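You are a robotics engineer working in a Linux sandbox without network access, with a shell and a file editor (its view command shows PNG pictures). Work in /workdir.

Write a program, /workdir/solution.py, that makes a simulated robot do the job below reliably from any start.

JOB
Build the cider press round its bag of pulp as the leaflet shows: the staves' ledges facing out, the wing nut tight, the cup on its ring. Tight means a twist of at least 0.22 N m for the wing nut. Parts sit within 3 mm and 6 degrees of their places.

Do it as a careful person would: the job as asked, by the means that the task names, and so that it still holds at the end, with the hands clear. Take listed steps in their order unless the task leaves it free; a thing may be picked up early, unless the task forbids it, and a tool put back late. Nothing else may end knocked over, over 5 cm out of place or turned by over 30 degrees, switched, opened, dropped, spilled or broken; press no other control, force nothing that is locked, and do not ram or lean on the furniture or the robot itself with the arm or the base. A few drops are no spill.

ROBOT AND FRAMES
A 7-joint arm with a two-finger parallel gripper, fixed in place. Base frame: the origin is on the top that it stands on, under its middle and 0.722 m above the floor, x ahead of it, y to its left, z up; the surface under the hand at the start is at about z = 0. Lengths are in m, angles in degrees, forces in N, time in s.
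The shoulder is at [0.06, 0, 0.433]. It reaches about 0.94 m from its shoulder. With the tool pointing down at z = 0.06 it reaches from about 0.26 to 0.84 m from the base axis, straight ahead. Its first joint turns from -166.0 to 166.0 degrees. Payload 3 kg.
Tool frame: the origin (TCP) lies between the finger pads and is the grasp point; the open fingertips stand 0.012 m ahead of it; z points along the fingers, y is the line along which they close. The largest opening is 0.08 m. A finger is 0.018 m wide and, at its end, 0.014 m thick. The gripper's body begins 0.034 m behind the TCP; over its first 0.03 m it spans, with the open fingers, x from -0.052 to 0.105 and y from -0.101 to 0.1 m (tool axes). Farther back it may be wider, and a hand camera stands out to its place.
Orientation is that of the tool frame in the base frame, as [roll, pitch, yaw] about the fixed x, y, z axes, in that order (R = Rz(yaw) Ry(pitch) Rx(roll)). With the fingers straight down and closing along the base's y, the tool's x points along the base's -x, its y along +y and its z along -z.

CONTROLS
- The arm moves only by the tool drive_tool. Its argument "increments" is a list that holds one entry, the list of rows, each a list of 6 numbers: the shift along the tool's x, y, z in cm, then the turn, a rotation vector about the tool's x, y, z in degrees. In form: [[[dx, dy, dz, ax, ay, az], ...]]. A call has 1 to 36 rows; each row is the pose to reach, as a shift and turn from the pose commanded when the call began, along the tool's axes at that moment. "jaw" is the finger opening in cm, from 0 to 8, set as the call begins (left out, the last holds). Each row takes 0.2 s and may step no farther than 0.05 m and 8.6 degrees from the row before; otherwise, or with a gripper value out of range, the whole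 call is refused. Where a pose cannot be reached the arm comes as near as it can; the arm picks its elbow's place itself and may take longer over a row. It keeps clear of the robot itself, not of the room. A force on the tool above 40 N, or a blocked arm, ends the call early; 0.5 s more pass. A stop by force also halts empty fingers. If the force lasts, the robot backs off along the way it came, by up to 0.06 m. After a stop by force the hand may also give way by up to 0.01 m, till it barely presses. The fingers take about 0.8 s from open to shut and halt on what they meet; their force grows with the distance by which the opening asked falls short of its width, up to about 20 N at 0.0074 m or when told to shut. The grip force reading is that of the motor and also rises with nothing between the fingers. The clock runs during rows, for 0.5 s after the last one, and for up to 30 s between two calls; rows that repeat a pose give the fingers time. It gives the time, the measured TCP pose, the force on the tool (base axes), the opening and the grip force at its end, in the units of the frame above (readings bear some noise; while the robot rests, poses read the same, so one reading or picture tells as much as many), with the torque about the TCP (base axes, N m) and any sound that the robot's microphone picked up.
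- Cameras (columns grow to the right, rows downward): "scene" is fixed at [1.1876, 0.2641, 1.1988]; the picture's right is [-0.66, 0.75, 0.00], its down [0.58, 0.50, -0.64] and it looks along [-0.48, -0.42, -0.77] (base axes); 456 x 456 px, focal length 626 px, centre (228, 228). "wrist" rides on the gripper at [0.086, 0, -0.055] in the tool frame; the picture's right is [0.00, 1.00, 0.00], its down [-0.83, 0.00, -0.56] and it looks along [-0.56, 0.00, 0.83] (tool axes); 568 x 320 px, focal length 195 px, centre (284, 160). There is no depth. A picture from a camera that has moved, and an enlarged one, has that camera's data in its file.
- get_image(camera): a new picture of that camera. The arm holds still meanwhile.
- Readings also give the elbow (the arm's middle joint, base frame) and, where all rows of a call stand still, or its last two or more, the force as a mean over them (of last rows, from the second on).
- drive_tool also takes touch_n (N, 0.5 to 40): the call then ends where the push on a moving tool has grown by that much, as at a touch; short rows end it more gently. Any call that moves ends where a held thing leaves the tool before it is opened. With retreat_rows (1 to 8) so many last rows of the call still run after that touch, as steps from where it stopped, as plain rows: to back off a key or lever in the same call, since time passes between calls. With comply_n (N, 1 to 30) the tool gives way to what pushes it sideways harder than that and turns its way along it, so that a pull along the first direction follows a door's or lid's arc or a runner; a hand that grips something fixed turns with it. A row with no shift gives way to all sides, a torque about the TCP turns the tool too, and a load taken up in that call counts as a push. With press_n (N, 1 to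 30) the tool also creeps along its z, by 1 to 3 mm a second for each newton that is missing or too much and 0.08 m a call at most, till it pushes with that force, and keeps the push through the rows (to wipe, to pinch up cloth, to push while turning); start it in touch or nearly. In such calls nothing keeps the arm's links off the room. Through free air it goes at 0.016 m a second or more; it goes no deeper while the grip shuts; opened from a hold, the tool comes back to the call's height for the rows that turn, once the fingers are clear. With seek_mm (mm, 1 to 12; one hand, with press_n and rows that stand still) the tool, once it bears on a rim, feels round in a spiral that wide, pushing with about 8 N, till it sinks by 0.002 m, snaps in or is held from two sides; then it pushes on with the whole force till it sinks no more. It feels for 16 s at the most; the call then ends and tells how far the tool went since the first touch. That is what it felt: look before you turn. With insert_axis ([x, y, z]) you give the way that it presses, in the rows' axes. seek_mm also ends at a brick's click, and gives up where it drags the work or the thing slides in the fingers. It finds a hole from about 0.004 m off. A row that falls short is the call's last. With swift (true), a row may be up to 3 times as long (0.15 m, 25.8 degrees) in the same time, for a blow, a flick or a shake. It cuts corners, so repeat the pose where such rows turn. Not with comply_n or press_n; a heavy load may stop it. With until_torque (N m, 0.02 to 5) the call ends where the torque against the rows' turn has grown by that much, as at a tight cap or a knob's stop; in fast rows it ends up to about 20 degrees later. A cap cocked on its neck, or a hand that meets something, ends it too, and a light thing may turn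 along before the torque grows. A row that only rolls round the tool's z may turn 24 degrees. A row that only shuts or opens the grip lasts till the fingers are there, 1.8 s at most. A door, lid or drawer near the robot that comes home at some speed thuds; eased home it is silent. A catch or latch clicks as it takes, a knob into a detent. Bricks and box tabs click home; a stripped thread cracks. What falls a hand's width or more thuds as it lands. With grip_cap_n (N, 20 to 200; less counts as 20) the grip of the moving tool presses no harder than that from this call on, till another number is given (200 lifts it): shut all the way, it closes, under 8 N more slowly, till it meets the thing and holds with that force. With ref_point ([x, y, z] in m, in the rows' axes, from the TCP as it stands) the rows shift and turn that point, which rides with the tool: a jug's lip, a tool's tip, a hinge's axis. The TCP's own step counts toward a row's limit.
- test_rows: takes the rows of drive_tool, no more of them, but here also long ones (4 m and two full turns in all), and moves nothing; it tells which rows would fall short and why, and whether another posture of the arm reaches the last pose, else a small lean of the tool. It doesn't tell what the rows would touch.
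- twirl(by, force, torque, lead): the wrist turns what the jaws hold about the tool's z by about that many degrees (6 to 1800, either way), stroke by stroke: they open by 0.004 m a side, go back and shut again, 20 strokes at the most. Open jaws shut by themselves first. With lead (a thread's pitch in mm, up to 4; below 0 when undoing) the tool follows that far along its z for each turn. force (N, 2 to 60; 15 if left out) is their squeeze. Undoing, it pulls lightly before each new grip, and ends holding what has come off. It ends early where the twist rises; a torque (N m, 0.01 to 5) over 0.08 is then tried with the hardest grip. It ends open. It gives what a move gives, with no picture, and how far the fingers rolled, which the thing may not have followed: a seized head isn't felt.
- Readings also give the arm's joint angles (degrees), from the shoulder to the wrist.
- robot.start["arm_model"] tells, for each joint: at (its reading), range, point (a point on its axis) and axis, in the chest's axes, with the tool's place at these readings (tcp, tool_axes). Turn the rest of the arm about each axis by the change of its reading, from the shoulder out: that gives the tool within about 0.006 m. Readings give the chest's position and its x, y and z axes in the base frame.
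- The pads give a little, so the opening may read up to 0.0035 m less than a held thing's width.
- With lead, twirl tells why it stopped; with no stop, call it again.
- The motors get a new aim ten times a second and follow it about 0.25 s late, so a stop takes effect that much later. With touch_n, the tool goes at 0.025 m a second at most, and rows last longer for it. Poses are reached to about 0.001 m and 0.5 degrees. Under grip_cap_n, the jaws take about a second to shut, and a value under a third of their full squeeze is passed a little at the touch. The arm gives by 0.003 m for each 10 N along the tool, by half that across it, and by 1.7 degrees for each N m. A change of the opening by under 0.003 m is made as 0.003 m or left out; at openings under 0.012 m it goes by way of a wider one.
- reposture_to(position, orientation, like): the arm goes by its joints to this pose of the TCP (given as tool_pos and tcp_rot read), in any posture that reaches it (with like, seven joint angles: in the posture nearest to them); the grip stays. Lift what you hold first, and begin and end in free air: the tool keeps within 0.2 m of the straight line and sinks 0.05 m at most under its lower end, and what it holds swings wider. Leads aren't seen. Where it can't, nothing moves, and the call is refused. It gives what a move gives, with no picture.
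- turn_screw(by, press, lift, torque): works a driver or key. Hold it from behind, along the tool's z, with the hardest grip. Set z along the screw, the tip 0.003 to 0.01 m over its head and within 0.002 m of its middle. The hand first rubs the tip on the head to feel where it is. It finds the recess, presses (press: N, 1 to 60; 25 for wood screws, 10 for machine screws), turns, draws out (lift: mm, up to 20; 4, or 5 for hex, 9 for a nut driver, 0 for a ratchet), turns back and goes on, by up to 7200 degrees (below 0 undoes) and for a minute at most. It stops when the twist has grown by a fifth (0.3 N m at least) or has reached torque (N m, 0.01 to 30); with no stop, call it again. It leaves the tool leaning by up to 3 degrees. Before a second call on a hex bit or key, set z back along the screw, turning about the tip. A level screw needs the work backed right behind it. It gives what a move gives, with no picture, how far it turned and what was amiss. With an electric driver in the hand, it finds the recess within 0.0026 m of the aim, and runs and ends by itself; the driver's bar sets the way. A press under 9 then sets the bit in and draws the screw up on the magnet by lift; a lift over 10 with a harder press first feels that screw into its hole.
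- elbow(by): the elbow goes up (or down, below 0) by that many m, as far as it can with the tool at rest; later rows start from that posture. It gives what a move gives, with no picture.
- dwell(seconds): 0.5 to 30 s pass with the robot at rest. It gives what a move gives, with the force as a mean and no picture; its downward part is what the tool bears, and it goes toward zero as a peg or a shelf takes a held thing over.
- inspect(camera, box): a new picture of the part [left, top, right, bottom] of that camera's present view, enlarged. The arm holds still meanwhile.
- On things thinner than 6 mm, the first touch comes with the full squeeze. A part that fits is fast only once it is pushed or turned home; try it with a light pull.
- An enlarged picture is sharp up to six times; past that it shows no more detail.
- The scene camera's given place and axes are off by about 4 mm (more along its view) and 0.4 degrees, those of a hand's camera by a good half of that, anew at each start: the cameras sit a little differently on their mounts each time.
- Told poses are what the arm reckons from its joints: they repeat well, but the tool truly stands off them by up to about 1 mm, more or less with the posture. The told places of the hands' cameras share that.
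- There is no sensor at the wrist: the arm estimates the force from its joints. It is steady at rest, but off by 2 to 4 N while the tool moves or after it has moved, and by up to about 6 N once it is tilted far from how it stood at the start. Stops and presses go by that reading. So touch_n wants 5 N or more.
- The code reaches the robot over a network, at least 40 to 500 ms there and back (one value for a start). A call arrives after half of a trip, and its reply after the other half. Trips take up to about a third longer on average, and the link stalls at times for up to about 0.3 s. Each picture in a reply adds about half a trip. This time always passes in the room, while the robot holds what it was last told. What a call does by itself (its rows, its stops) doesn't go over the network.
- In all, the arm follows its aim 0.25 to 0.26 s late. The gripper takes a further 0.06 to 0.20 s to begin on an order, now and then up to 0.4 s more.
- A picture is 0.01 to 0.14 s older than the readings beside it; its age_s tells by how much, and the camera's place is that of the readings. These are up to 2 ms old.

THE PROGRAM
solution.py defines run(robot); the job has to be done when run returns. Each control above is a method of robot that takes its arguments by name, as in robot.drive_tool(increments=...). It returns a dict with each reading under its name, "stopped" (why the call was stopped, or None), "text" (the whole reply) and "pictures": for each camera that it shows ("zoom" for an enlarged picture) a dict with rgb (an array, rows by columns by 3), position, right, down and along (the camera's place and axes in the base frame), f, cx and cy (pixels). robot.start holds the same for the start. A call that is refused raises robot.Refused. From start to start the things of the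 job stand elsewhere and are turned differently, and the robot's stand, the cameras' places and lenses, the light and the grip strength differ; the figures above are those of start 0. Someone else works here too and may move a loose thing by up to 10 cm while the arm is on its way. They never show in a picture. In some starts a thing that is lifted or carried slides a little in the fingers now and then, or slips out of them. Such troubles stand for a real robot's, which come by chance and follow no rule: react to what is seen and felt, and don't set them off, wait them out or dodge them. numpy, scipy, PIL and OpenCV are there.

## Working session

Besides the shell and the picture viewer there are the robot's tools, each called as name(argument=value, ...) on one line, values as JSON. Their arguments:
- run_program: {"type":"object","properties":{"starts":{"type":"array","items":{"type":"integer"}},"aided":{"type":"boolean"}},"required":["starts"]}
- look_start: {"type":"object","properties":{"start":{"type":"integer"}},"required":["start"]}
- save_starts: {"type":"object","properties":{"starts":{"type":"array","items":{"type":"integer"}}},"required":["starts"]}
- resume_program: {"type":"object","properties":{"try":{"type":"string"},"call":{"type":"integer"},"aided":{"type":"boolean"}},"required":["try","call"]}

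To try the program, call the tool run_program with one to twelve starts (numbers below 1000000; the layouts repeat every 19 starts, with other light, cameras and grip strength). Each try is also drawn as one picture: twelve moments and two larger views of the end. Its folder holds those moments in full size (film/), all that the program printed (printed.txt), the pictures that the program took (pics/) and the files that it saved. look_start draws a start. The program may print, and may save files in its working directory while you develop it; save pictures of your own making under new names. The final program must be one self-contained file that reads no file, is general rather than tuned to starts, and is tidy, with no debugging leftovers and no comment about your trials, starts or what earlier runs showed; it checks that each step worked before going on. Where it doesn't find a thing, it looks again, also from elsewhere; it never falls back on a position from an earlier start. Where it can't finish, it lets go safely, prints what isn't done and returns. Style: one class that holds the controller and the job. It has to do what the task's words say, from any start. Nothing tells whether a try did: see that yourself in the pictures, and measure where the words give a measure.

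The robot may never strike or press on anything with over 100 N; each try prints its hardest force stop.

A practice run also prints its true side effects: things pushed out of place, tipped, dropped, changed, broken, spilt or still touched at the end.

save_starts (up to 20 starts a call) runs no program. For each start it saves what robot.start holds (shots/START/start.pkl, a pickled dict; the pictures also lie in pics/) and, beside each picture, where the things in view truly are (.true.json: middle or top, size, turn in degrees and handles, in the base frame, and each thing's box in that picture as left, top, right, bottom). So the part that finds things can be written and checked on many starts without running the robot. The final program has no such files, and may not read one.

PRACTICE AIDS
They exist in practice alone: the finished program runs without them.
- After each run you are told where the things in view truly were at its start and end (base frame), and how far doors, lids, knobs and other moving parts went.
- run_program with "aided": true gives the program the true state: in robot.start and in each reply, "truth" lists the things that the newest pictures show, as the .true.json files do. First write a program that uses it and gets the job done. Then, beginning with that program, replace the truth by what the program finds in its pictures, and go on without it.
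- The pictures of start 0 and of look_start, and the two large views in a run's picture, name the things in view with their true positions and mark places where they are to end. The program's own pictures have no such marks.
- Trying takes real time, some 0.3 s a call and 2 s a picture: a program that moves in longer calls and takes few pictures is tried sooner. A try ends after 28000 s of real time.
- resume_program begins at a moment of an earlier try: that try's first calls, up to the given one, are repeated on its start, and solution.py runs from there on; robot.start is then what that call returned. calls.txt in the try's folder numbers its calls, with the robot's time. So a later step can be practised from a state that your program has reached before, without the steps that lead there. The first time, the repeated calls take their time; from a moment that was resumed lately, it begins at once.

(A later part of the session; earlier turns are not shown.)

View /workdir/pics/views.png

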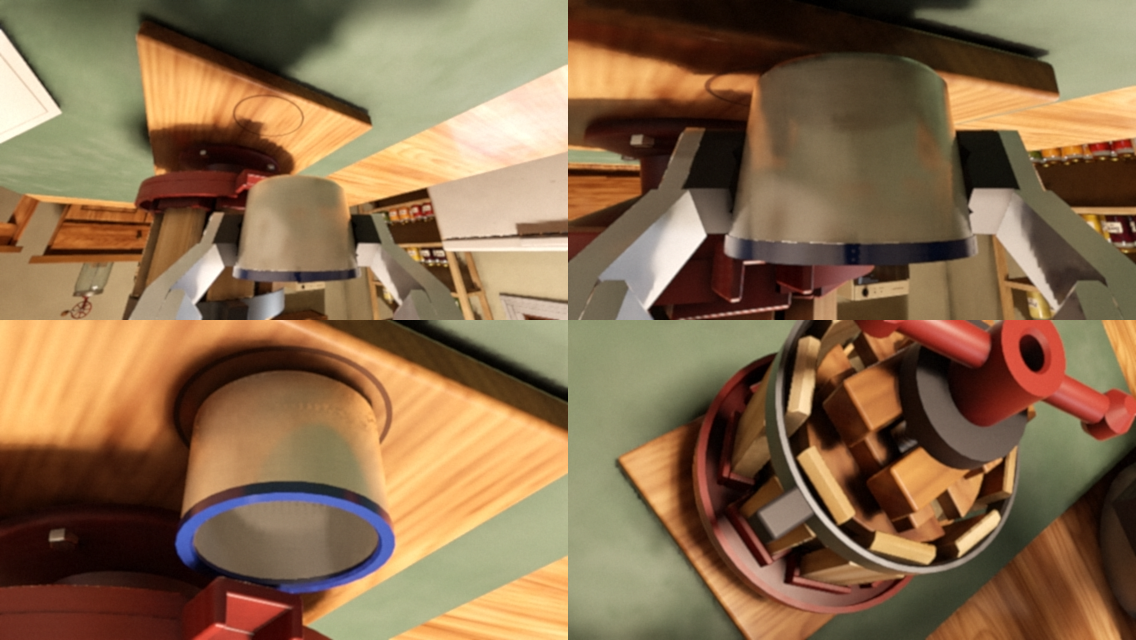

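```bash
cd /workdir; export OMP_NUM_THREADS=1 OPENBLAS_NUM_THREADS=1; cat dev/t_views.py | head -40; sed -n 1,188p dev/p3_vision.py
```

```text
"""t_views.py run cols scale n1 n2 ... -> pics/views.png"""
import sys; sys.path.insert(0,'/workdir/dev')
from devlib import *
G=load(*ALL); globals().update(G)
def getview(run,n):
    d=pickle.load(open('%s/v%03d.pk'%(run,n),'rb')); v=Record(**d['view']); v.mask=None; v.image=cv2.imread('%s/v%03d.png'%(run,n))[...,::-1].astype(np.float32)
    v.blockers=[Record(shape=finger_shape(round(2*(b*1000-27.5))),pose=v.tool) for b in d['blockers']]
    return v,[make_thing(*t) for t in d['things']],[make_thing(*t) for t in d['others']],d['tag']
if __name__=='__main__':
    run=glob.glob('runs/%s*'%sys.argv[1])[0]; ims=[]
    for n in sys.argv[4:]:
        v,T,O,tag=getview(run,abs(int(n))); im=overlay(G,v,T if int(n)>0 else [],T+O,float(sys.argv[3])); cv2.putText(im,n+' '+tag,(4,16),0,.55,(0,255,255),1); ims.append(im)
    grid(ims,int(sys.argv[2]),'pics/views.png')


# ---------------------------------------------------------------- pictures and edge fitting

def leeway(across, up, tilt, yaw):
    """The twists (columns) by which a pose may be off: across and up in mm, tilt and yaw in degrees."""
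    return np.diag(np.r_[np.array([across, across, up]) * MM, np.radians([tilt, tilt, yaw])])


def leeway_in_hand(tool, origin, slide, swivel):
    """The same for a thing between the pads: it can slide along them and swivel between them."""
    axes = tool[:3, :3]
    turns = axes * np.radians([0.5, swivel, 1.0])
    return np.block([[axes * np.array([slide, 0.5, slide]) * MM, np.cross(turns.T, origin - tool[:3, 3]).T],
                     [np.zeros((3, 3)), turns]])


STEADY = leeway(0, 0, 0, 0)
JITTER = leeway(0.3, 0.3, 0.04, 0.04)


def make_view(picture, mount=None):
    """A picture with its camera; mount corrects the camera's told pose."""
    axes = Rotation.from_matrix(np.array([picture[k] for k in ("right", "down", "along")]).T)
    told = pose(picture["position"], axes.as_matrix())
    return Record(told=told, pose=told if mount is None else told @ mount, f=picture["f"],
                  centre=np.array([picture["cx"], picture["cy"]]) - 0.5,
                  size=np.array(picture["rgb"].shape[1::-1]), blockers=[], mask=None,
                  image=picture["rgb"].astype(np.float32))


def project(view, points):
    local = (points - view.pose[:3, 3]) @ view.pose[:3, :3]
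    return view.centre + view.f * local[..., :2] / np.maximum(local[..., 2:], 1e-3)


def in_frame(view, points, border=3):
    pixels = project(view, points)
    return ((pixels > border) & (pixels < view.size - 1 - border)).all(-1)


def sample(view, points, image=None):
    """Picture values at a two-dimensional array of points."""
    pixels = project(view, points).astype(np.float32)
    return cv2.remap(view.image if image is None else image, pixels, None, cv2.INTER_LINEAR,
                     borderMode=cv2.BORDER_REPLICATE)


def in_sight(view, points, others):
    seen = in_frame(view, points)
    for other in [*others, *view.blockers]:
        if seen.any():
            seen[seen] = ~hidden(other.shape, other.pose, view.pose[:3, 3], points[seen])
    return seen


def showing(shape, eye):
    """Which edge pieces are outlines or creases that face the eye (given in the shape's frame)."""
    face1, face2 = (np.sum(n * (shape.mid - eye), 1) < 0 for n in (shape.n1, shape.n2))
    return (face1 != face2) | (shape.sharp & face1)


def edge_profiles(view, thing, others, reach, steps=41):
    """For each visible edge piece, how edge-like the picture is within reach across it."""
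    shape, eye = thing.shape, view.pose[:3, 3]
    mid, half = carry(thing.pose, shape.mid), shape.half @ thing.pose[:3, :3].T
    across = np.cross(half, unit(mid - eye))
    keep = showing(shape, carry(inverse(thing.pose), eye)) & (np.linalg.norm(across, axis=1) > 0.4 * MM)
    keep[keep] = in_sight(view, mid[keep], [thing, *others])
    if not keep.any():
        return None
    mid = carry(thing.pose, (shape.mid + thing.bevel * shape.inward)[keep])
    half, length, across = half[keep], 2 * np.linalg.norm(across[keep], axis=1), unit(across[keep])
    pixel = np.median((mid - eye) @ view.pose[:3, 2]) / view.f
    offsets = np.linspace(-reach, reach, steps)
    step = offsets[1] - offsets[0]
    image = cv2.GaussianBlur(view.image, None, 0.6 * step / pixel) if step > pixel else view.image
    lines = mid[:, None] + offsets[:, None] * across[:, None]
    strip = np.mean([sample(view, lines + s * half[:, None], image) for s in np.linspace(-0.8, 0.8, 5)], 0)
    width = max(0.7 * pixel / step, 0.8)
    level = gaussian_filter1d(strip, 6 * width, axis=1, mode="nearest")
    level = 0.5 * level + 0.5 * level.mean(2, keepdims=True) + 12
    slope = np.linalg.norm(gaussian_filter1d(strip, width, axis=1, order=1, mode="nearest") / level, axis=2) * width
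    return Record(view=view, index=np.flatnonzero(keep), mid=mid, across=across, pixel=pixel, slope=slope,
                  strength=slope / (slope + 0.03), reach=reach, step=step, weight=np.minimum(length / (6 * MM), 1))


def edge_peaks(edges, most=4):
    """Offsets and strengths of the strongest edges found across each piece."""
    before, at, after = edges.slope[:, :-2], edges.slope[:, 1:-1], edges.slope[:, 2:]
    peak = (at >= before) & (at > after)
    fraction = 0.5 * (before - after) / np.minimum(before - 2 * at + after, -1e-9)
    offset = (np.arange(1, at.shape[1] + 1) + fraction * peak) * edges.step - edges.reach
    strength = edges.strength[:, 1:-1] * peak
    best = np.argsort(-strength, axis=1)[:, :most]
    return np.take_along_axis(offset, best, 1), np.take_along_axis(strength, best, 1)


def lever(edges, origin):
    """How a twist about the origin moves each edge piece across itself."""
    return np.c_[edges.across, np.cross(edges.mid - origin, edges.across)]


def search_pose(thing, views, others, spread, rng):
    """Moves the thing, within about its spread, to where its edges agree best."""
    corners = thing.shape.corners @ thing.pose[:3, :3].T
    swept = np.linalg.norm(spread[:3].T + np.cross(spread[3:].T, corners[:, None]), axis=2).max()
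    found = [e for e in (edge_profiles(v, thing, others, np.clip(2.6 * swept, 3 * MM, 25 * MM), 61) for v in views) if e]
    if not found:
        return
    levers = np.concatenate([lever(e, thing.pose[:3, 3]) for e in found]) @ spread / found[0].step
    merit = np.concatenate([(e.strength - gaussian_filter1d(e.strength, max(8, 3 * e.pixel / e.step), axis=1))
                            * e.weight[:, None] for e in found])
    merit[:, [0, -1]] = 0
    chosen = rng.permutation(len(merit))[:400]
    levers, merit, rows = levers[chosen], merit[chosen], np.arange(len(chosen))
    tries = np.r_[np.zeros((1, 6)), rng.normal(size=(2000, 6))]
    for blur in (2.5, 1.8, 1.2, 0.8, 0.6):
        columns = np.clip(np.rint(tries @ levers.T + 30), 0, 60).astype(int)
        score = gaussian_filter1d(merit, blur, axis=1)[rows, columns].mean(1)
        best = tries[np.argsort(0.001 * np.sum(tries ** 2, 1) - score)[:20]]
        tries = np.r_[best, np.repeat(best, 30, 0) + rng.normal(size=(600, 6)) * blur / 12]
    thing.pose = twisted(thing.pose, spread @ best[0])


def settle_poses(things, spreads, views, others, reach, mount_spread=STEADY, view_spread=STEADY):
    """Least-squares fit of the things' edges to the nearest ones in the pictures.

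    Each thing may move by about its spread, and its rounded edges may show a little inside its shape.
    The camera's common error (which is returned) and each picture's own are fitted too.
    """
    found, blocks = [], []
    for (i, thing), (k, view) in product(enumerate(things), enumerate(views)):
        e = edge_profiles(view, thing, [t for t in [*things, *others] if t is not thing], reach)
        if e:
            own = -lever(e, view.pose[:3, 3]) @ np.kron(np.eye(2), view.pose[:3, :3])
            shrink = np.sum(thing.shape.inward[e.index] @ thing.pose[:3, :3].T * e.across, 1)
            blocks.append(np.c_[own, np.kron(np.eye(len(things))[i], lever(e, thing.pose[:3, 3])),
                                np.kron(np.eye(len(views))[k], own), np.outer(shrink, np.eye(len(things))[i])])
            found.append(e)
    if not found:
        return np.zeros(6)
    scale = block_diag(mount_spread, *spreads, *[view_spread] * len(views), 0.2 * MM * np.eye(len(things)))
    levers = np.concatenate(blocks) @ scale
    offsets, strengths = (np.concatenate(p) for p in zip(*map(edge_peaks, found)))
    noise = np.concatenate([np.full(len(e.mid), 0.15 * MM + 0.3 * e.pixel) for e in found])
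    weight = np.concatenate([e.weight for e in found]) / (2 * noise) ** 2
    rows, x = np.arange(len(levers)), np.zeros(len(scale))
    for share in (0.5, 0.4, 0.3, 0.2, 0.15, 0.1):
        width = np.maximum(share * reach, 1.5 * noise)[:, None]
        likely = strengths ** 2 * np.exp(-0.5 * ((offsets - (levers @ x)[:, None]) / width) ** 2)
        best = likely.argmax(1)
        weighted = levers.T * weight * likely[rows, best]
        x = np.linalg.solve(weighted @ levers + np.eye(len(x)), weighted @ offsets[rows, best])
    changes = scale @ x
    for thing, twist, bevel in zip(things, changes[6:-len(things)].reshape(-1, 6), changes[-len(things):]):
        thing.pose, thing.bevel = twisted(thing.pose, twist), np.clip(thing.bevel + bevel, 0, 0.6 * MM)
    return changes[:6]


def edge_support(thing, views, others):
    """How well (0 to 1) the pictures, within their masks, bear out all of the thing's visible edges, and their count."""
    hits, seen = np.zeros((2, len(thing.shape.mid)))
    for view in views:
        pixel = np.linalg.norm(thing.pose[:3, 3] - view.pose[:3, 3]) / view.f
        e = edge_profiles(view, thing, others, 2 * MM + 2 * pixel, 21)
        if e:
            offset, strength = edge_peaks(e)
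            clear = np.minimum(2 * strength / (3 - 2 * strength), 1) ** 2
            weight = e.weight * (1 if view.mask is None else sample(view, e.mid[None], view.mask)[0] > 0.95)
            hits[e.index] += weight * (clear * np.exp(-0.5 * (offset / (0.5 * MM + 0.5 * e.pixel)) ** 2)).max(1)
            seen[e.index] += weight
    return (np.maximum(hits / (seen + 1e-9), 0.02) ** 0.2 @ seen / (seen.sum() + 1)) ** 5, seen.sum()


def refit(thing, views, others, spread, rng):
    """Fits the thing to the pictures that show it and notes how well they bear it out."""
    middle = carry(thing.pose, thing.shape.centre)
    views = sorted((v for v in views if in_frame(v, carry(thing.pose, thing.shape.marks)).mean() > 0.15),
                   key=lambda v: np.linalg.norm(v.pose[:3, 3] - middle) / v.f)[:7]
    others = [t for t in others if t is not thing]
    pixel = np.mean([np.linalg.norm(v.pose[:3, 3] - middle) / v.f for v in views] or [0])
    if np.abs(spread[:3]).max() > 1.6 * MM:
        search_pose(thing, views, others, spread, rng)
    for reach in (2 * MM + 1.5 * pixel, 1 * MM + pixel):
        settle_poses([thing], [spread], views, others, reach, view_spread=JITTER)
    thing.support, thing.evidence = edge_support(thing, views, others)
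    return thing
```

```bash
cd /workdir; awk '/## state 12/,/## state 15/' runs/040_start97/log.txt | cut -c1-190 | head -64; awk '/## state 11/,/## state 12/' runs/040_start97/log.txt | cut -c1-190 | tail -34
```

```text
## state 12 time 916.0 cpu 89
== 916 block seat [391.  156.2   9. ][   0.     0.  -110.1] grip [34.  0. 21.][180.  30.   0.] [ -63.   69.   39.  139. -141.   13.   30.] [-27.  44.  73. 151. -32.  31. -84.] 1.0 cpu 91
   swing off 4.1 [ -57.   29.   40.  148. -127.  -15.   38.] [ -58.   30.   42.  147. -131.  -14.   42.] None
   swing off 3.2 [ -70.   48.   42.  150. -133.    2.   27.] [ -68.   48.   41.  150. -135.    1.   30.] None
    round cup [0.31 0.18 0.01] [0.0007, 0.2] 0.59 64.4
  confirm block [391.5 154.3   9. ][   0.     0.  -109.9] moved [0.002, 0.2] support 0.77 24.48
   [view 164]
  confirm block [391.5 154.2   9. ][   0.     0.  -109.9] moved [0.0001, 0.0061] support 0.81 44.03
   [view 165]
  feel None short [0.64 0.72 0.1 ] force [-1.1 -0.6 -1.4]
  gripped 0.0196 0.02 21.1 [-0.8 -0.3 -0.2]
  held block change [ 0.07 -0.42 -0.28 -3.58 -1.67 -5.18] support [0.68, 0.7] 15.0 0.0196
   [view 166]
  drop seat caution 1.0 room 0.0055 [-27.  44.  74. 151. -31.  31. -84.]
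  held block change [-0.01 -0.13  0.03 -0.46 -0.31 -0.46] support [0.61, 0.65, 0.61, 0.49, 0.6, 0.35, 0.3, 0.11, 0.35, 0.61, 0.46, 0.53] 15.0 0.0196
   [view 167]
  stand moved [ 0.85 -0.24  0.56  0.25 -0.04 -0.89] support 0.83 65.13
   [view 168]
  held block change [ 5.39 -0.04  0.23  3.58 39.25  0.46] support [0.54, 0.56, 0.66, 0.65, 0.63, 0.21, 0.19, 0.0023, 0.46, 0.6, 0.46, 0.54] 13.0 0.0196
   [view 169]
Setback: the block slid in the fingers.
  drop seat caution 1.0 room 0.0054 [-29.  48.  74. 150. -34.  33. -84.]
  held block change [-0.05 -0.07  0.24  0.62 -0.45  0.2 ] support [0.62, 0.66, 0.64, 0.67, 0.56, 0.27, 0.24, 0.14, 0.59, 0.59, 0.37, 0.46] 13.0 0.0196
   [view 170]
  stand moved [-0.17  0.11 -0.39 -0.    0.01 -2.33] support 0.85 60.82
   [view 171]
  held block change [  1.15  -0.25   0.28   0.88 -45.73  -0.93] support [0.61, 0.67, 0.52, 0.51, 0.59, 0.18, 0.12, 0.18, 0.58, 0.52, 0.57, 0.52] 13.0 0.0196
   [view 172]
  stand moved [ 0.31  0.07  0.22 -0.09 -0.07 -3.57] support 0.81 132.11
   [view 173]
  line up [-1.82  0.58  1.58] [0.78 2.48 0.41]
  held block change [ 0.02 -0.08 -0.16  1.71  1.94  1.29] support [0.66, 0.66, 0.54, 0.59, 0.61, 0.22, 0.2, 0.16, 0.44, 0.54, 0.5, 0.58] 13.0 0.0196
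   [view 174]
  stand moved [-0.19  0.15  0.03  0.   -0.07 -0.4 ] support 0.83 145.75
   [view 175]
  line up [ 0.32  0.39 -0.27] [-0.04 -0.03 -0.13]
  feel stopped in row 12: TOUCH short [-0.46  0.49  3.94] force [ 0.8 -0.2  1.1]
  seated? [-0.41  0.81 -0.06] 0 0
  stand moved [-0.39 -0.2  -0.42 -0.01  0.07  1.35] support 0.82 201.75
   [view 176]
   [view 177]
  in seat [ -0.3 -21.1 172.8][  0.    0.7 179.4] [0.7, 0.78] 27.61
## state 13 time 974.1 cpu 93
  stand moved [ 0.02 -0.03 -0.02 -0.37 -0.8   1.88] support 0.76 154.77
   [view 178]
  stand moved [ 0.12  0.06  0.57  0.71  1.25 -5.12] support 0.75 154.22
   [view 179]
  feel None short [ 0.1  0.5 -0.2] force [0.3 0.  1.4]
  squeezed 0.0562 [ 0.3 -0.1  1.5] 0.1
  stand moved [ 0.02 -0.06 -0.32 -0.04 -0.55  0.98] support 0.76 158.97
   [view 180]
   [view 181]
  in seat [  0.6  17.7 173.8][-1.2  0.7  0.2] [0.74, 0.37] 46.51
  stand moved [ 0.14 -0.07 -0.17 -0.53 -0.73  3.45] support 0.79 156.17
   [view 182]
   [view 183]
  in seat [  0.8 -18.3 174. ][ -0.7  -0.1 179.9] [0.51, 0.41] 48.17
== 990 disc seat [293.9 -93.    9. ][ 0.   0.  92.9] grip [ 0.   0.  13.5][180.   0. -20.] [ -4.  41.  -5. 144. 147.   6. -48.] [-22.  36.  85. 154. -64.  42. -42.] 1.0 cpu 95
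   swing off 5.06 [-39.  14.  31. 152. 121. -12. -41.] [-35.  14.  26. 151. 125. -12. -46.] None
   swing off 5.8 [-26.  21.  16. 153. 138.  -9. -42.] [-26.  21.  15. 152. 143.  -9. -48.] None
  confirm disc [294.  -91.4   9. ][ 0.   0.  95.9] moved [0.0016, 3.0] support 0.77 41.53
   [view 184]
  confirm disc [293.8 -91.3   9. ][ 0.   0.  93.2] moved [0.0002, 2.69] support 0.8 83.96
   [view 185]
## state 11 time 870.2 cpu 86
== 870 block seat [353.2 353.9   9. ][   0.     0.  -102.6] grip [-34.   0.  21.][180. -30.   0.] [ 58.  49.  -2. 110. -12.  50. -12.] [  7.  28.  78. 150. -69.  64. -18.] 1.0 cpu 88
  confirm block [354.2 353.1   9. ][   0.    0. -103.] moved [0.0013, 0.41] support 0.82 33.58
   [view 153]
  confirm block [354.3 353.    9. ][   0.     0.  -102.9] moved [0.0002, 0.12] support 0.87 67.4
   [view 154]
  feel None short [0.91 0.44 0.1 ] force [-0.2 -0.6  0.3]
  gripped 0.0196 0.02 21.0 [ 0.  -1.3  0.4]
  held block change [-0.12 -0.27  0.1  -1.27  0.09  3.04] support [0.78, 0.78] 27.82 0.0196
   [view 155]
  drop seat caution 1.0 room 0.0067 [  7.  29.  79. 150. -69.  65. -18.]
  held block change [ 0.02 -0.22  0.   -0.63  0.29  0.11] support [0.72, 0.75] 30.55 0.0196
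   [view 156]
  stand moved [ 0.17  0.58 -0.97  0.31 -0.02 -1.29] support 0.63 44.82
   [view 157]
  held block change [-0.1   0.15 -0.07 -0.04  1.12 -1.99] support [0.76, 0.77] 27.82 0.0196
   [view 158]
  stand moved [ 0.17 -0.01  0.15 -0.17 -0.14 -1.47] support 0.68 34.52
   [view 159]
  line up [ 0.12  0.49 -0.28] [-0.03 -0.05  0.24]
  held block change [ 0.04 -0.02  0.02  0.26 -0.54 -0.47] support [0.77, 0.78] 28.75 0.0196
   [view 160]
  stand moved [0.02 0.07 0.03 0.05 0.   0.91] support 0.69 33.58
   [view 161]
  line up [0.25 0.27 0.05] [-0.04 -0.02  0.21]
  feel stopped in row 11: TOUCH short [0.1  0.16 4.7 ] force [-0.7 -0.1  1.2]
  seated? [0.09 0.41 0.7 ] 0 0
  stand moved [-0.17 -0.17 -0.22 -0.39 -0.02  4.28] support 0.68 118.72
   [view 162]
   [view 163]
  in seat [ -0.2  21.2 173.8][  0.2   0.1 179.5] [0.74, 0.74] 33.61
## state 12 time 916.0 cpu 89
```

```bash
cd /workdir; export OMP_NUM_THREADS=1 OPENBLAS_NUM_THREADS=1; cat > dev/t_seat.py <<'E'
import sys; sys.path.insert(0,'/workdir/dev')
from t_views import *
import re
rng=np.random.default_rng(0)
for run in sys.argv[1:]:
    L=open(run+'/log.txt').read()
    for n in re.findall(r'\[view (\d+)\]\n  in seat',L):
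        v,T,O,tag=getview(run,int(n)); t=T[0]
        if t.name not in('block','half plate'): continue
        st=next(o for o in O if o.name=='stand'); I=inverse(st.pose)
        F=[refit(make_thing(t.name,t.pose@shift(x*MM)),[v],O,leeway(1.5,1,.7,2),rng) for x in (0,-3,3,-6,6,-9,9)]
        b=max(F,key=lambda f:f.support); d=gap(b.pose,F[0].pose)[0]*1e3
        if d>1.0 or F[0].support<.6: print(run[5:],n,t.name,(I@F[0].pose)[:3,3].round(4)*1e3,'%.2f'%F[0].support,'->',(I@b.pose)[:3,3].round(4)*1e3,'%.2f'%b.support,'ev %.0f'%b.evidence,flush=True)
E
(python3 dev/t_seat.py runs/040_start* > /tmp/a.txt &  python3 dev/t_seat.py runs/029_start* runs/028_start* > /tmp/b.txt; wait); cat /tmp/a.txt /tmp/b.txt
```

```text
040_start88 145 block [ -0.4  21.3 174.3] 0.81 -> [  0.9  21.4 173.5] 0.82 ev 33
040_start93 218 block [  1.2  17.2 173.9] 0.43 -> [ 10.   17.1 174.7] 0.82 ev 43
040_start94 202 block [ -1.1  20.9 174.1] 0.72 -> [  0.1  20.9 174.1] 0.78 ev 33
040_start94 211 block [ -1.  -20.2 173. ] 0.71 -> [ -0.1 -20.2 173.9] 0.73 ev 33
040_start97 183 block [  0.8 -18.3 173.8] 0.52 -> [ -4.  -18.3 173.8] 0.81 ev 48
029_start78 165 block [  0.4 -20.9 173.8] 0.79 -> [  1.9 -20.9 173. ] 0.79 ev 27
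029_start80 177 block [  0.  -20.3 174. ] 0.77 -> [  1.2 -20.3 173.6] 0.82 ev 34
029_start82 177 block [  0.2 -20.5 174.7] 0.76 -> [  2.5 -20.6 174.6] 0.83 ev 34
029_start83 179 block [ -0.1 -21.5 173.9] 0.73 -> [ -1.7 -21.6 174.7] 0.74 ev 33
028_start64 178 block [ -0.8  21.1 174.5] 0.79 -> [  0.7  21.1 173.7] 0.83 ev 33
028_start64 193 block [  0.8  16.  173.8] 0.70 -> [  2.1  16.1 173. ] 0.70 ev 27
028_start67 175 block [  0.8  21.1 173.9] 0.75 -> [ -0.5  21.1 173.9] 0.78 ev 33
028_start68 207 block [  3.   19.7 173.7] 0.79 -> [  4.   19.7 174.5] 0.80 ev 30
028_start68 209 block [  0.1  20.2 173.3] 0.70 -> [ -2.4  20.5 172.3] 0.75 ev 30
028_start70 167 block [  0.6 -17.3 173.8] 0.79 -> [  2.2 -17.3 173.8] 0.80 ev 46
```

```bash
cd /workdir; cat runs/0{28,29,40}*/log.txt | grep "swing off" | python3 -c "
import sys,re,numpy as np
R=[]
for l in sys.stdin:
    m=re.findall(r'\[([^\]]*)\]',l); a,b=[np.array(x.split(),float) for x in m[:2]]; R.append((np.abs(a-b).max(),abs(b[1]),abs(b[5]-0),np.abs(a-b).argmax(),a,b,'None' in l))
print(len(R))
for lo,hi in((3,6),(6,8),(8,12),(12,20),(20,40),(40,400)):
    S=[r for r in R if lo<=r[0]<hi and r[6]]; print(lo,hi,len(S),'q2 pct',np.percentile([r[1] for r in S],[10,50,90]) if S else '', np.bincount([r[3] for r in S],minlength=7))
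for r in sorted(R,key=lambda r:-r[0])[:14]: print(r[0],r[4],r[5],r[6])
"; cat runs/0{28,29,40}*/calls.txt | grep -c reposture
```

```text
1794
3 6 1229 q2 pct [ 4. 16. 63.] [633 180 213   0 119   2  82]
6 8 267 q2 pct [ 1.  6. 26.] [148   4  46   0  22   0  47]
8 12 208 q2 pct [ 1.   4.  21.3] [125   0  45   0   7   0  31]
12 20 71 q2 pct [ 1.  2. 23.] [43  1 11  1  1  0 14]
20 40 16 q2 pct [ 0.  1. 31.] [11  1  3  0  1  0  0]
40 400 3 q2 pct [20.2 93.  93. ] [1 0 0 0 1 0 1]
134.0 [  61.   65.  -65.   71. -163.   38. -208.] [ 17.  93.  51.  12. -47. -27. -74.] True
52.0 [  37.    0.   42.  139. -122.   14.  -13.] [ -15.   -2.   94.  138. -123.   12.  -10.] True
50.0 [-56.  63.  83.  65. 107.  63. -93.] [-49.  93. 126.  66.  57.  37. -90.] True
35.0 [ 81. -37.  58.  94.  -2.  65. -45.] [ 60. -60.  53.  93.  33.  71. -66.] True
33.0 [ -1.   1.  33. 142. -59.  25. -84.] [ 32.   1.  -0. 142. -59.  25. -84.] True
31.0 [  49.   36.  101.  115.  109.   64. -129.] [  60.   67.  110.  114.   89.   36. -133.] True
30.0 [ 46.   1.  15. 144. -15.  62. -18.] [ 76.   1. -15. 144. -14.  62. -18.] True
27.0 [  50.    0.   38.  158.    9.   65. -169.] [  76.    0.   11.  158.    9.   65. -169.] True
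27.0 [  22.    2.   14.  150.  104.   -7. -105.] [  48.    2.  -13.  151.  104.   -7. -105.] True
26.0 [ 28.  -0.  42. 144.  80.  19. -51.] [ 54.  -0.  16. 144.  79.  19. -51.] True
26.0 [  22.   -1.   28.  148. -130.   -7.  -39.] [  -3.   -0.   54.  147. -134.   -8.  -34.] True
25.0 [  60.    0.  -14.  141.  105.    5. -115.] [  85.    0.  -39.  141.  105.    5. -115.] True
24.0 [ -49.    1.   -8.  143.  -71.   16. -156.] [ -73.    1.   16.  143.  -71.   16. -156.] True
23.0 [  61.    1.  -18.  158. -122.  -25. -192.] [  84.    1.  -41.  158. -122.  -25. -192.] True
7659
```

```bash
cd /workdir; export OMP_NUM_THREADS=1 OPENBLAS_NUM_THREADS=1; rm -rf /tmp/dev_bak_ctx14a; cp -r dev /tmp/dev_bak_ctx14a; cat dev/t_state.py | head -30; python3 - <<'E'
import sys; sys.path.insert(0,'/workdir/dev')
from ed import *
# 1. travel
cut('p6_control','    def travel(self, joints):','    # ------------------------------------------------------------ room for the arm','''    def travel(self, joints):
        """Takes the arm to that posture through free air, by a new route whenever it ends a stage in another posture."""
        clutter, target = self.clutter(), link_poses(joints)[7]
        for _ in range(8):
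            route = self.route(self.joints, joints, clutter)
            if route is None:
                break
            if all(map(self.swing_to, route)) or np.less(gap(self.aim, target), (0.002, 1)).all():
                return
        self.shunned.append(target)
        raise Mishap("no free way for the arm")

    def swing_to(self, joints, splits=2):
        """Goes to the posture by the joints, in stages where the tool's path would bulge or sag; whether it ended so."""
        line = np.linspace(self.joints, joints, 9)
        places, stage = link_poses(line)[:, 7, :3, 3], max(line[[4, 3, 5]], key=lambda posture: min(abs(posture[1]), 8))
        bulge = np.linalg.norm(places - np.linspace(places[0], places[-1], 9), axis=1).max()
        if bulge > 0.14 or places[:, 2].min() < places[[0, -1], 2].min() - 0.03:
            return self.swing_to(stage, splits) and self.swing_to(joints, splits)
        target = link_poses(joints)[7]
        angles, self.above = Rotation.from_matrix(target[:3, :3]).as_euler("xyz", degrees=True), None
        try:
            self.note(self.robot.reposture_to(position=target[:3, 3].tolist(), orientation=angles.tolist(), like=joints.tolist()))
        except self.robot.Refused:
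            log("refused", self.joints, joints, splits)
            if splits:
                return self.swing_to(stage, splits - 1) and self.swing_to(joints, splits - 1)
            self.move(*link_poses(line)[1:, 7], stride=0.015, swing=5)
        log_swing(self, joints)
        arrived = not self.stopped and gap(self.tool, target)[0] < 0.01
        self.aim = self.above = target if arrived else self.tool
        if not arrived:
            self.shunned.append(target)
            raise Mishap(f"the arm was stopped on its way: {self.stopped}")
        return np.abs(self.joints - joints).max() < 8

''')
sub('p6_control','''        """How awkward postures are: near the joints' ends, stretched, or with the elbow aside."""''','''        """How awkward postures are: near the joints' ends, stretched, with the elbow aside or right over the shoulder."""''')
sub('p6_control','''+ (joints[..., 2] / 110) ** 2 + (joints[..., 4] / 200) ** 2)''','''+ (joints[..., 2] / 110) ** 2 + (joints[..., 4] / 200) ** 2
                + np.maximum(1 - np.abs(joints[..., 1]) / 6, 0))''')
sub('p4_shapes','np.array([[6, 50, 6, 6, 6, 6, 6], [-6, -6, -6, -16, -6, -6, -6]])','np.array([[6, 50, 6, 26, 6, 6, 6], [-6, -14, -6, -16, -6, -6, -6]])')
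# 2. blocks
sub('p8_job','''        fits = [refit(t, [view], self.others(part), leeway(across, 1, 0.7, yaw), self.random) for t in guesses]
        fit = max(fits, key=lambda t: t.support * (1.5 if t is fits[0] else 1))
''','''        slid = [make_thing(part.name, guesses[0].pose @ shift(x * MM)) for x in (-9, -6, -3, 3, 6, 9) if part.name == "block"]
        fits = [refit(t, [view], self.others(part), leeway(across, 1, 0.7, yaw), self.random) for t in guesses + slid]
        fit = max(fits, key=lambda t: t.support * (1 if t is not fits[0] else 1.1 if slid else 1.5))
''')
sub('p8_job','''        for back in (0.035, 0.018):
            self.measure_stand()
''','''        self.check_blocks(blocks)
        for back in (0.035, 0.018):
            self.measure_stand()
''')
sub('p8_job','''        for block in blocks:
            self.measure_placed(block, [make_thing("block", at) for at in (self.stand.pose @ block.seat.pose, block.pose)])
            self.check_seat(block)
        if any(''','''        self.check_blocks(blocks)
        if any(''')
sub('p8_job','''    def squeeze(self, blocks):''','''    def check_blocks(self, blocks):
        for block in blocks:
            self.measure_placed(block, [make_thing("block", at) for at in (block.pose, self.stand.pose @ block.seat.pose)])
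            self.check_seat(block)

    def squeeze(self, blocks):''')
sub('p8_job','self.jaws(0.056)','self.jaws(0.0565)')
# 4. cup
sub('p4b_grips','''

def site(at''','''BESIDE_RING = [seat("cup", 0, (117, y, 18.5), 5, [(12, 0, 70), (0, 0, 8)]) for y in (55, -55)]


def site(at''')
sub('p7_plan','''    def plan_tip(self''','''    def plan_slide(self, at, clutter):
        """The best grip and way to slide the cup from that pose on the board onto its ring."""
        home, slides, self.caution = pose((self.stand.pose @ LEAFLET[-1].pose - at)[:3, 3]) @ at, [], 1.0
        for grip in grips_for("cup"):
            if grip.final and (len(slides) < 20 or grip.cost < slides[0].grip.cost + 1):
                above = at @ grip.pose @ shift(z=-0.08) @ inverse(grip.pose)
                slide = self.station("cup", [[above, at, home]], grip, clutter, True)
                if slide and self.hand_room(at @ grip.pose, slide.opening, clutter, 70) > 0.003:
                    slides.append(Record(**vars(slide), grip=grip))
        return min(slides, key=lambda slide: slide.cost + slide.grip.cost, default=None)

    def plan_tip(self''')
E
cat > dev/t_slide.py <<'E'
import sys; sys.path.insert(0,'/workdir/dev')
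from t_state import *
for run in sys.argv[1:]:
    run=os.path.basename(run)
    if not os.path.exists('/workdir/runs/%s/state15.pk'%run): continue
    job=getjob(run,15); cup=next(t for t in job.things if t.name=='cup'); out=[]; t0=time.time()
    for spot in BESIDE_RING:
        s=job.plan_slide(job.stand.pose@spot.pose,job.clutter(cup))
        try: m=job.plan([cup],spot); m='%s %.1f'%('seat' if m.goal and m.goal.seat else 'other',getattr(m,'cost',0))
        except Impasse: m='NO'
        out.append(('%.1f+%.1f op %.0f room %.1f'%(s.cost,s.grip.cost,s.opening*1e3,s.room*1e3) if s else 'none')+' park '+m)
    print(run,(job.stand.pose[:2,3]*1e3).round(),'%.0f'%bearing(job.stand.pose[:3,0]),' | '.join(out),'%.0fs'%(time.time()-t0),flush=True)
E
(python3 dev/t_slide.py runs/040_start* > /tmp/a.txt 2>&1 &  python3 dev/t_slide.py runs/029_start* > /tmp/b.txt 2>&1; wait); cat /tmp/a.txt /tmp/b.txt
```

```text
"""helpers: job from a state pickle; why a part can't be picked"""
import sys; sys.path.insert(0,'/workdir/dev')
from devlib import *
from collections import Counter
G=load(*ALL); globals().update(G)
np.set_printoptions(suppress=True,precision=2,linewidth=150,legacy='1.25')
def getjob(run,n):
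    d=pickle.load(open(glob.glob('/workdir/runs/%s*'%run)[0]+'/state%02d.pk'%n,'rb'))
    job=CiderPress(Record(start=pickle.load(open('/workdir/shots/0/start.pkl','rb'))))
    job.things=[make_thing(n,p) for n,p,s in d['things']]
    for t,(n,p,s) in zip(job.things,d['things']): t.seat=LEAFLET[s[0]] if s else None
    job.mat,job.stand=job.things[1],next(t for t in job.things if t.name=='stand'); return job
def why(c,th):
    cl=c.clutter(th); C=Counter(); L=[]
    for g in grips_for(th.name):
        tool=th.pose@g.pose
        if tool[2,2]>-.45 or not clears_part(th.name,g): continue
        J=c.postures(tool); r=c.hand_room(tool,min(.08,g.width+.007),cl,70)
        ok=c.served(th.name,site(th.pose),g,cl) is not None
        C[(len(J)>0,r>.0025*c.caution,ok)]+=1; L.append((r,angle(tool[:3,2],-Z),g.width,g.pose[:3,3]*1000,len(J),ok))
    print(th.name,show(th.pose),'ik,hand,served:',dict(C))
    for l in sorted(L,key=lambda l:-l[0])[:4]: print('   hand %.1f tilt %.0f w %.0f'%(l[0]*1e3,l[1],l[2]*1e3),*l[3:])
if __name__=='__main__':
    job=getjob(sys.argv[1],int(sys.argv[2])); seat=LEAFLET[int(sys.argv[3])]
    for th in job.candidates(seat.name,None):
        for job.caution in (1,.3): why(job,th)
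def jobview(run,pattern):
    """job as it was at the first logged view after that log line; returns job, part"""
    R=glob.glob('/workdir/runs/%s*'%run)[0]; L=open(R+'/log.txt').read(); n=int(L[L.index(pattern):].split('[view ')[1].split(']')[0])
    d=pickle.load(open('%s/v%03d.pk'%(R,n),'rb'))
040_start87 [523. 104.] -136 1.8+0.8 op 60 room 9.6 park seat 3.8 | 1.8+0.8 op 60 room 9.6 park seat 4.9 19s
040_start88 [308. 291.] -90 1.9+0.8 op 60 room 9.8 park seat 4.6 | 3.4+6.1 op 14 room 4.5 park seat 6.3 14s
040_start89 [295. 296.] -1 4.2+6.2 op 14 room 1.7 park seat 4.1 | none park seat 5.8 11s
040_start90 [535. 108.] -134 1.8+0.8 op 60 room 10.9 park seat 3.6 | 1.8+0.8 op 60 room 9.4 park seat 4.1 19s
040_start91 [307. 372.] -91 1.8+0.8 op 60 room 9.4 park seat 4.4 | 3.2+0.8 op 60 room 5.8 park seat 7.3 16s
040_start93 [304. 366.] -90 1.9+0.8 op 60 room 8.5 park seat 3.8 | 3.7+0.8 op 60 room 4.6 park seat 5.8 14s
040_start94 [473.  52.] -136 2.0+0.8 op 60 room 10.9 park seat 4.3 | 2.7+0.8 op 60 room 6.9 park seat 5.4 18s
040_start95 [ 419. -298.] 180 1.6+0.8 op 60 room 10.1 park seat 4.2 | 2.0+0.8 op 60 room 10.9 park seat 4.9 19s
040_start96 [291. 279.] -91 2.2+0.7 op 60 room 10.0 park seat 3.8 | 4.8+6.1 op 14 room 4.6 park seat 11.9 19s
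040_start97 [180. 369.] 160 1.7+0.8 op 60 room 10.9 park seat 3.8 | 1.6+0.8 op 60 room 10.2 park seat 3.5 23s
040_start98 [403. 190.] 145 2.4+0.8 op 60 room 5.0 park seat 5.9 | 1.7+0.8 op 60 room 10.2 park seat 4.6 18s
029_start75 [476.  51.] -137 1.9+0.8 op 60 room 8.9 park seat 4.3 | 2.5+0.8 op 60 room 8.9 park seat 5.5 20s
029_start76 [ 417. -298.] 179 1.7+0.8 op 60 room 10.1 park seat 4.1 | 2.0+0.8 op 60 room 10.9 park seat 4.9 19s
029_start77 [290. 280.] -90 2.2+0.7 op 60 room 10.0 park seat 3.8 | 4.5+6.1 op 14 room 4.6 park seat 9.9 18s
029_start78 [183. 369.] 158 1.6+0.8 op 60 room 10.9 park seat 3.9 | 1.6+0.8 op 60 room 10.2 park seat 3.6 23s
029_start79 [403. 191.] 145 2.8+0.8 op 60 room 6.5 park seat 6.1 | 1.7+0.8 op 60 room 10.2 park seat 4.6 16s
029_start80 [480. 129.] 104 1.6+0.8 op 60 room 10.1 park seat 4.2 | 1.6+0.8 op 60 room 10.2 park seat 4.2 19s
029_start81 [ 420. -305.] -180 1.6+0.8 op 60 room 10.1 park seat 3.9 | 1.9+0.8 op 60 room 10.9 park seat 4.7 19s
029_start82 [300. 421.] -91 1.8+0.8 op 60 room 9.2 park seat 3.8 | 1.8+0.8 op 60 room 9.2 park seat 4.3 19s
029_start83 [375. 135.] -152 6.9+0.8 op 60 room 2.3 park seat 4.6 | none park seat 10.0 17s
029_start84 [301. 376.] -90 1.8+0.8 op 60 room 9.4 park seat 4.4 | 3.2+0.8 op 60 room 5.7 park seat 6.9 14s
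029_start85 [396. -27.] -134 2.0+0.8 op 60 room 7.9 park seat 3.7 | 2.3+0.8 op 60 room 10.9 park seat 8.6 19s
029_start86 [303. 361.] -89 1.8+0.8 op 60 room 9.2 park seat 4.1 | 3.4+0.8 op 60 room 5.7 park seat 6.3 13s
```

```bash
cd /workdir; export OMP_NUM_THREADS=1 OPENBLAS_NUM_THREADS=1; python3 - <<'E'
import sys; sys.path.insert(0,'/workdir/dev')
from ed import *
sub('p8_job','''        for seat in LEAFLET:
            if seat.name == part.name and not part.lost''','''        for seat in LEAFLET + BESIDE_RING * (not self.tight):
            if seat.name == part.name and not part.lost''')
sub('p8_job','def adjust(self, part, place, tool, drop):','def adjust(self, part, place, tool, drop, most=0.012):')
sub('p8_job','np.linalg.norm(error) < 0.012 or','np.linalg.norm(error) < most or')
sub('p8_job','''            self.feel(pose(error) @ self.aim, force=8)
''','''            self.feel(pose(error) @ self.aim, max(0.001, np.linalg.norm(error) / 11), 8)
''')
sub('p8_job','''    def inspect_press(self):''','''    def stand_by(self, cup):
        """Stands the cup beside its ring, so that its step is short: parts under a tight nut may creep meanwhile."""
        slides = [self.plan_slide(self.stand.pose @ spot.pose, self.clutter(cup)) for spot in BESIDE_RING]
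        costs = [slide.cost + slide.grip.cost if slide else np.inf for slide in slides]
        try:
            if any(slides):
                self.fill(BESIDE_RING[np.argmin(costs)])
        except Impasse as reason:
            print(f"Setback: {reason}.")

    def slide_home(self, cup):
        """Slides the cup onto its ring, if it stands beside it."""
        slide, cup.seat = cup.seat and self.plan_slide(cup.pose, self.clutter(cup)), None
        try:
            if slide:
                log("== %.0f" % self.reply["time"], "slide", show(slide.grip.pose), slide.opening, slide.joints[-1].round())
                tool = self.approach(cup, cup.pose @ slide.grip.pose, slide.opening, slide.joints[-1])
                self.grip, self.hold = slide.grip, inverse(slide.grip.pose)
                self.measure_stand()
                self.adjust(cup, LEAFLET[-1].pose, tool, slide, 0.07)
                self.check_seat(cup)
        except (Mishap, self.robot.Refused) as mishap:
            print(f"Setback: {mishap}.")

    def inspect_press(self):''')
sub('p8_job','''        self.take_stock()
        for seat in LEAFLET:
            if seat.name == "disc":
                self.close_up([other for other in LEAFLET if other.name == "block"])
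''','''        self.take_stock()
        cup = next(t for t in self.things if t.name == "cup")
        for seat in LEAFLET:
            if seat.name == "disc":
                self.close_up([other for other in LEAFLET if other.name == "block"])
            elif seat.name == "wing nut":
                self.stand_by(cup)
            elif seat.name == "cup":
                self.slide_home(cup)
''')
sub('p4b_grips','''seat("half plate", yaw, (0.3, 0, 146.3), 360, [(4.5, 0, 60), (0.4, 0, 29)])''','''seat("half plate", yaw, (0, 0, 146.3), 360, [(4.8, 0, 60), (0.1, 0, 29)])''')
E
grep -n "def seat\|LEAFLET\]" dev/dbg.py dev/resume.py dev/t_state.py; python3 dev/t_views.py 040_start92 2 1 1 33; python3 - <<'E'
import sys; sys.path.insert(0,'/workdir/dev')
from t_views import *
v,T,O,tag=getview('runs/040_start92',1); print(middle_of(T[0]),corners_of(T[0]).min(0),corners_of(T[0]).max(0))
E
```

```text
[ 0.14218942 -0.07007622  0.00654944] [ 0.12514949 -0.12312694 -0.00358191] [ 0.15925681 -0.01747308  0.01677188]
```

View /workdir/pics/views.png

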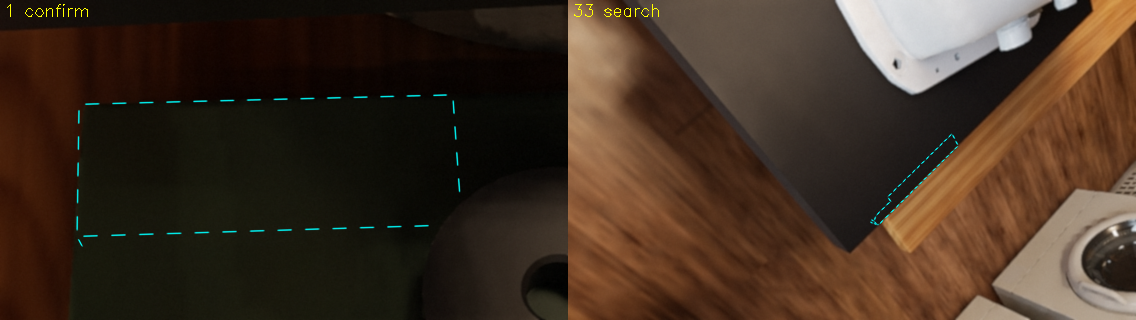

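```bash
cd /workdir; export OMP_NUM_THREADS=1 OPENBLAS_NUM_THREADS=1; python3 - <<'E'
import sys; sys.path.insert(0,'/workdir/dev')
from ed import *
sub('p5_find','''def spun(thing''','''def at_pedestal(thing):
    """Whether the thing would be on or under the robot's own stand, whose edges are easily mistaken for a part's."""
    shape, middle = SHAPES["pedestal"], middle_of(thing)
    return ((middle > shape.low - 0.012) & (middle < shape.high + 0.012))[:2].all()


def spun(thing''')
sub('p5_find','''        if len(chosen) < count and thing.support > least and not any(overlap(thing, t) for t in chosen):
            chosen.append(thing)
''','''        if len(chosen) < count and thing.support > least and not at_pedestal(thing):
            chosen += [thing] * (not any(overlap(thing, t) for t in chosen))
''')
sub('p5_find','''    clutter, fits = make_clutter(known), find_parts({name: 1}, views, cells, known, mat, rng)
''','''    clutter = make_clutter([t for t in known if t.name != "pedestal"])
    fits = find_parts({name: 1}, views, cells, known, mat, rng)
''')
E
python3 dev/t_run1.py 040_start92 2>&1 | cut -c1-200 | tail -3; python3 dev/build.py; wc solution.py; cat tools/chk.py
```

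```text
block [0.89, 0.88] []
stave [0.75, 0.74, 0.74, 0.7, 0.68, 0.65, 0.64, 0.56] [[0.24, False], [0.18, False], [0.29, False], [0.28, False], [0.22, False], [0.29, False], [0.27, False], [0.44, False], [0.38, False], [0.14, Fal
040_start92 18 27s ['[293.7 131.8   9. ][ 0.   0.  88.8]', '[390.4 159.6   9. ][   0.     0.  -144.1]']
2303 lines
  2303  15545 128769 solution.py
"""reads 'truly, at the end' lines on stdin, prints errors in the stand's frame (mm)"""
import sys,re,numpy as np
np.set_printoptions(suppress=True,precision=1,linewidth=200)
for l in sys.stdin:
    T=[(m[0].strip(),1000*np.array(eval(m[1])),float(m[2])) for m in re.findall(r'([a-z ]+?) (?:middle )?(\[.*?\]),? (?:turned )?(-?[\d.]+)',l)]
    if not T: continue
    st=next(t for t in T if 'stand' in t[0]); S=np.array([t[1] for t in T if t[0].endswith('stave')])
    a=np.radians(st[2]); o=st[1][:2]-27.5*np.array([np.cos(a),np.sin(a)])
    if len(S)==8 and np.linalg.norm(S[:,:2].mean(0)-o)<2:
        b=np.arctan2(*(S[:,:2]-S[:,:2].mean(0)).T[::-1]); a+=np.mean((b-a+np.pi/8)%(np.pi/4)-np.pi/8); o=(o+S[:,:2].mean(0))/2
    R=np.array([[np.cos(a),np.sin(a)],[-np.sin(a),np.cos(a)]]); out={}
    for n,p,y in T:
        q=R@(p[:2]-o); y=y-np.degrees(a); k=n.split()[-1]
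        if k=='stave':
            b=np.round(np.degrees(np.arctan2(q[1],q[0]))/45)*45; e=np.linalg.norm(q-60.7*np.array([np.cos(np.radians(b)),np.sin(np.radians(b))])); d=(y-b+90)%360-180
        elif k=='plate': e=np.hypot(abs(q[0])-29.3,q[1]); d=(y+90)%180-90
        elif k=='block': e=np.hypot(abs(q[1])-18,q[0]); d=(y+90)%180-90
        elif k=='cup': e=np.hypot(q[0]-117,q[1]); d=0
        elif k=='hoop': e=np.hypot(*q); d=(y+90)%180-90
        elif k in('disc','nut'): e=np.hypot(*q); d=0
        else: continue
        out.setdefault(k,[]).append((e,abs(d),p[2]-st[1][2]+111))
    print(l[:4],*['%s(%d) %.1f/%.0f z%.0f-%.0f'%(k,len(v),*np.max(v,0)[:2],np.min(v,0)[2],np.max(v,0)[2]) for k,v in out.items()],sep=' | ')
```

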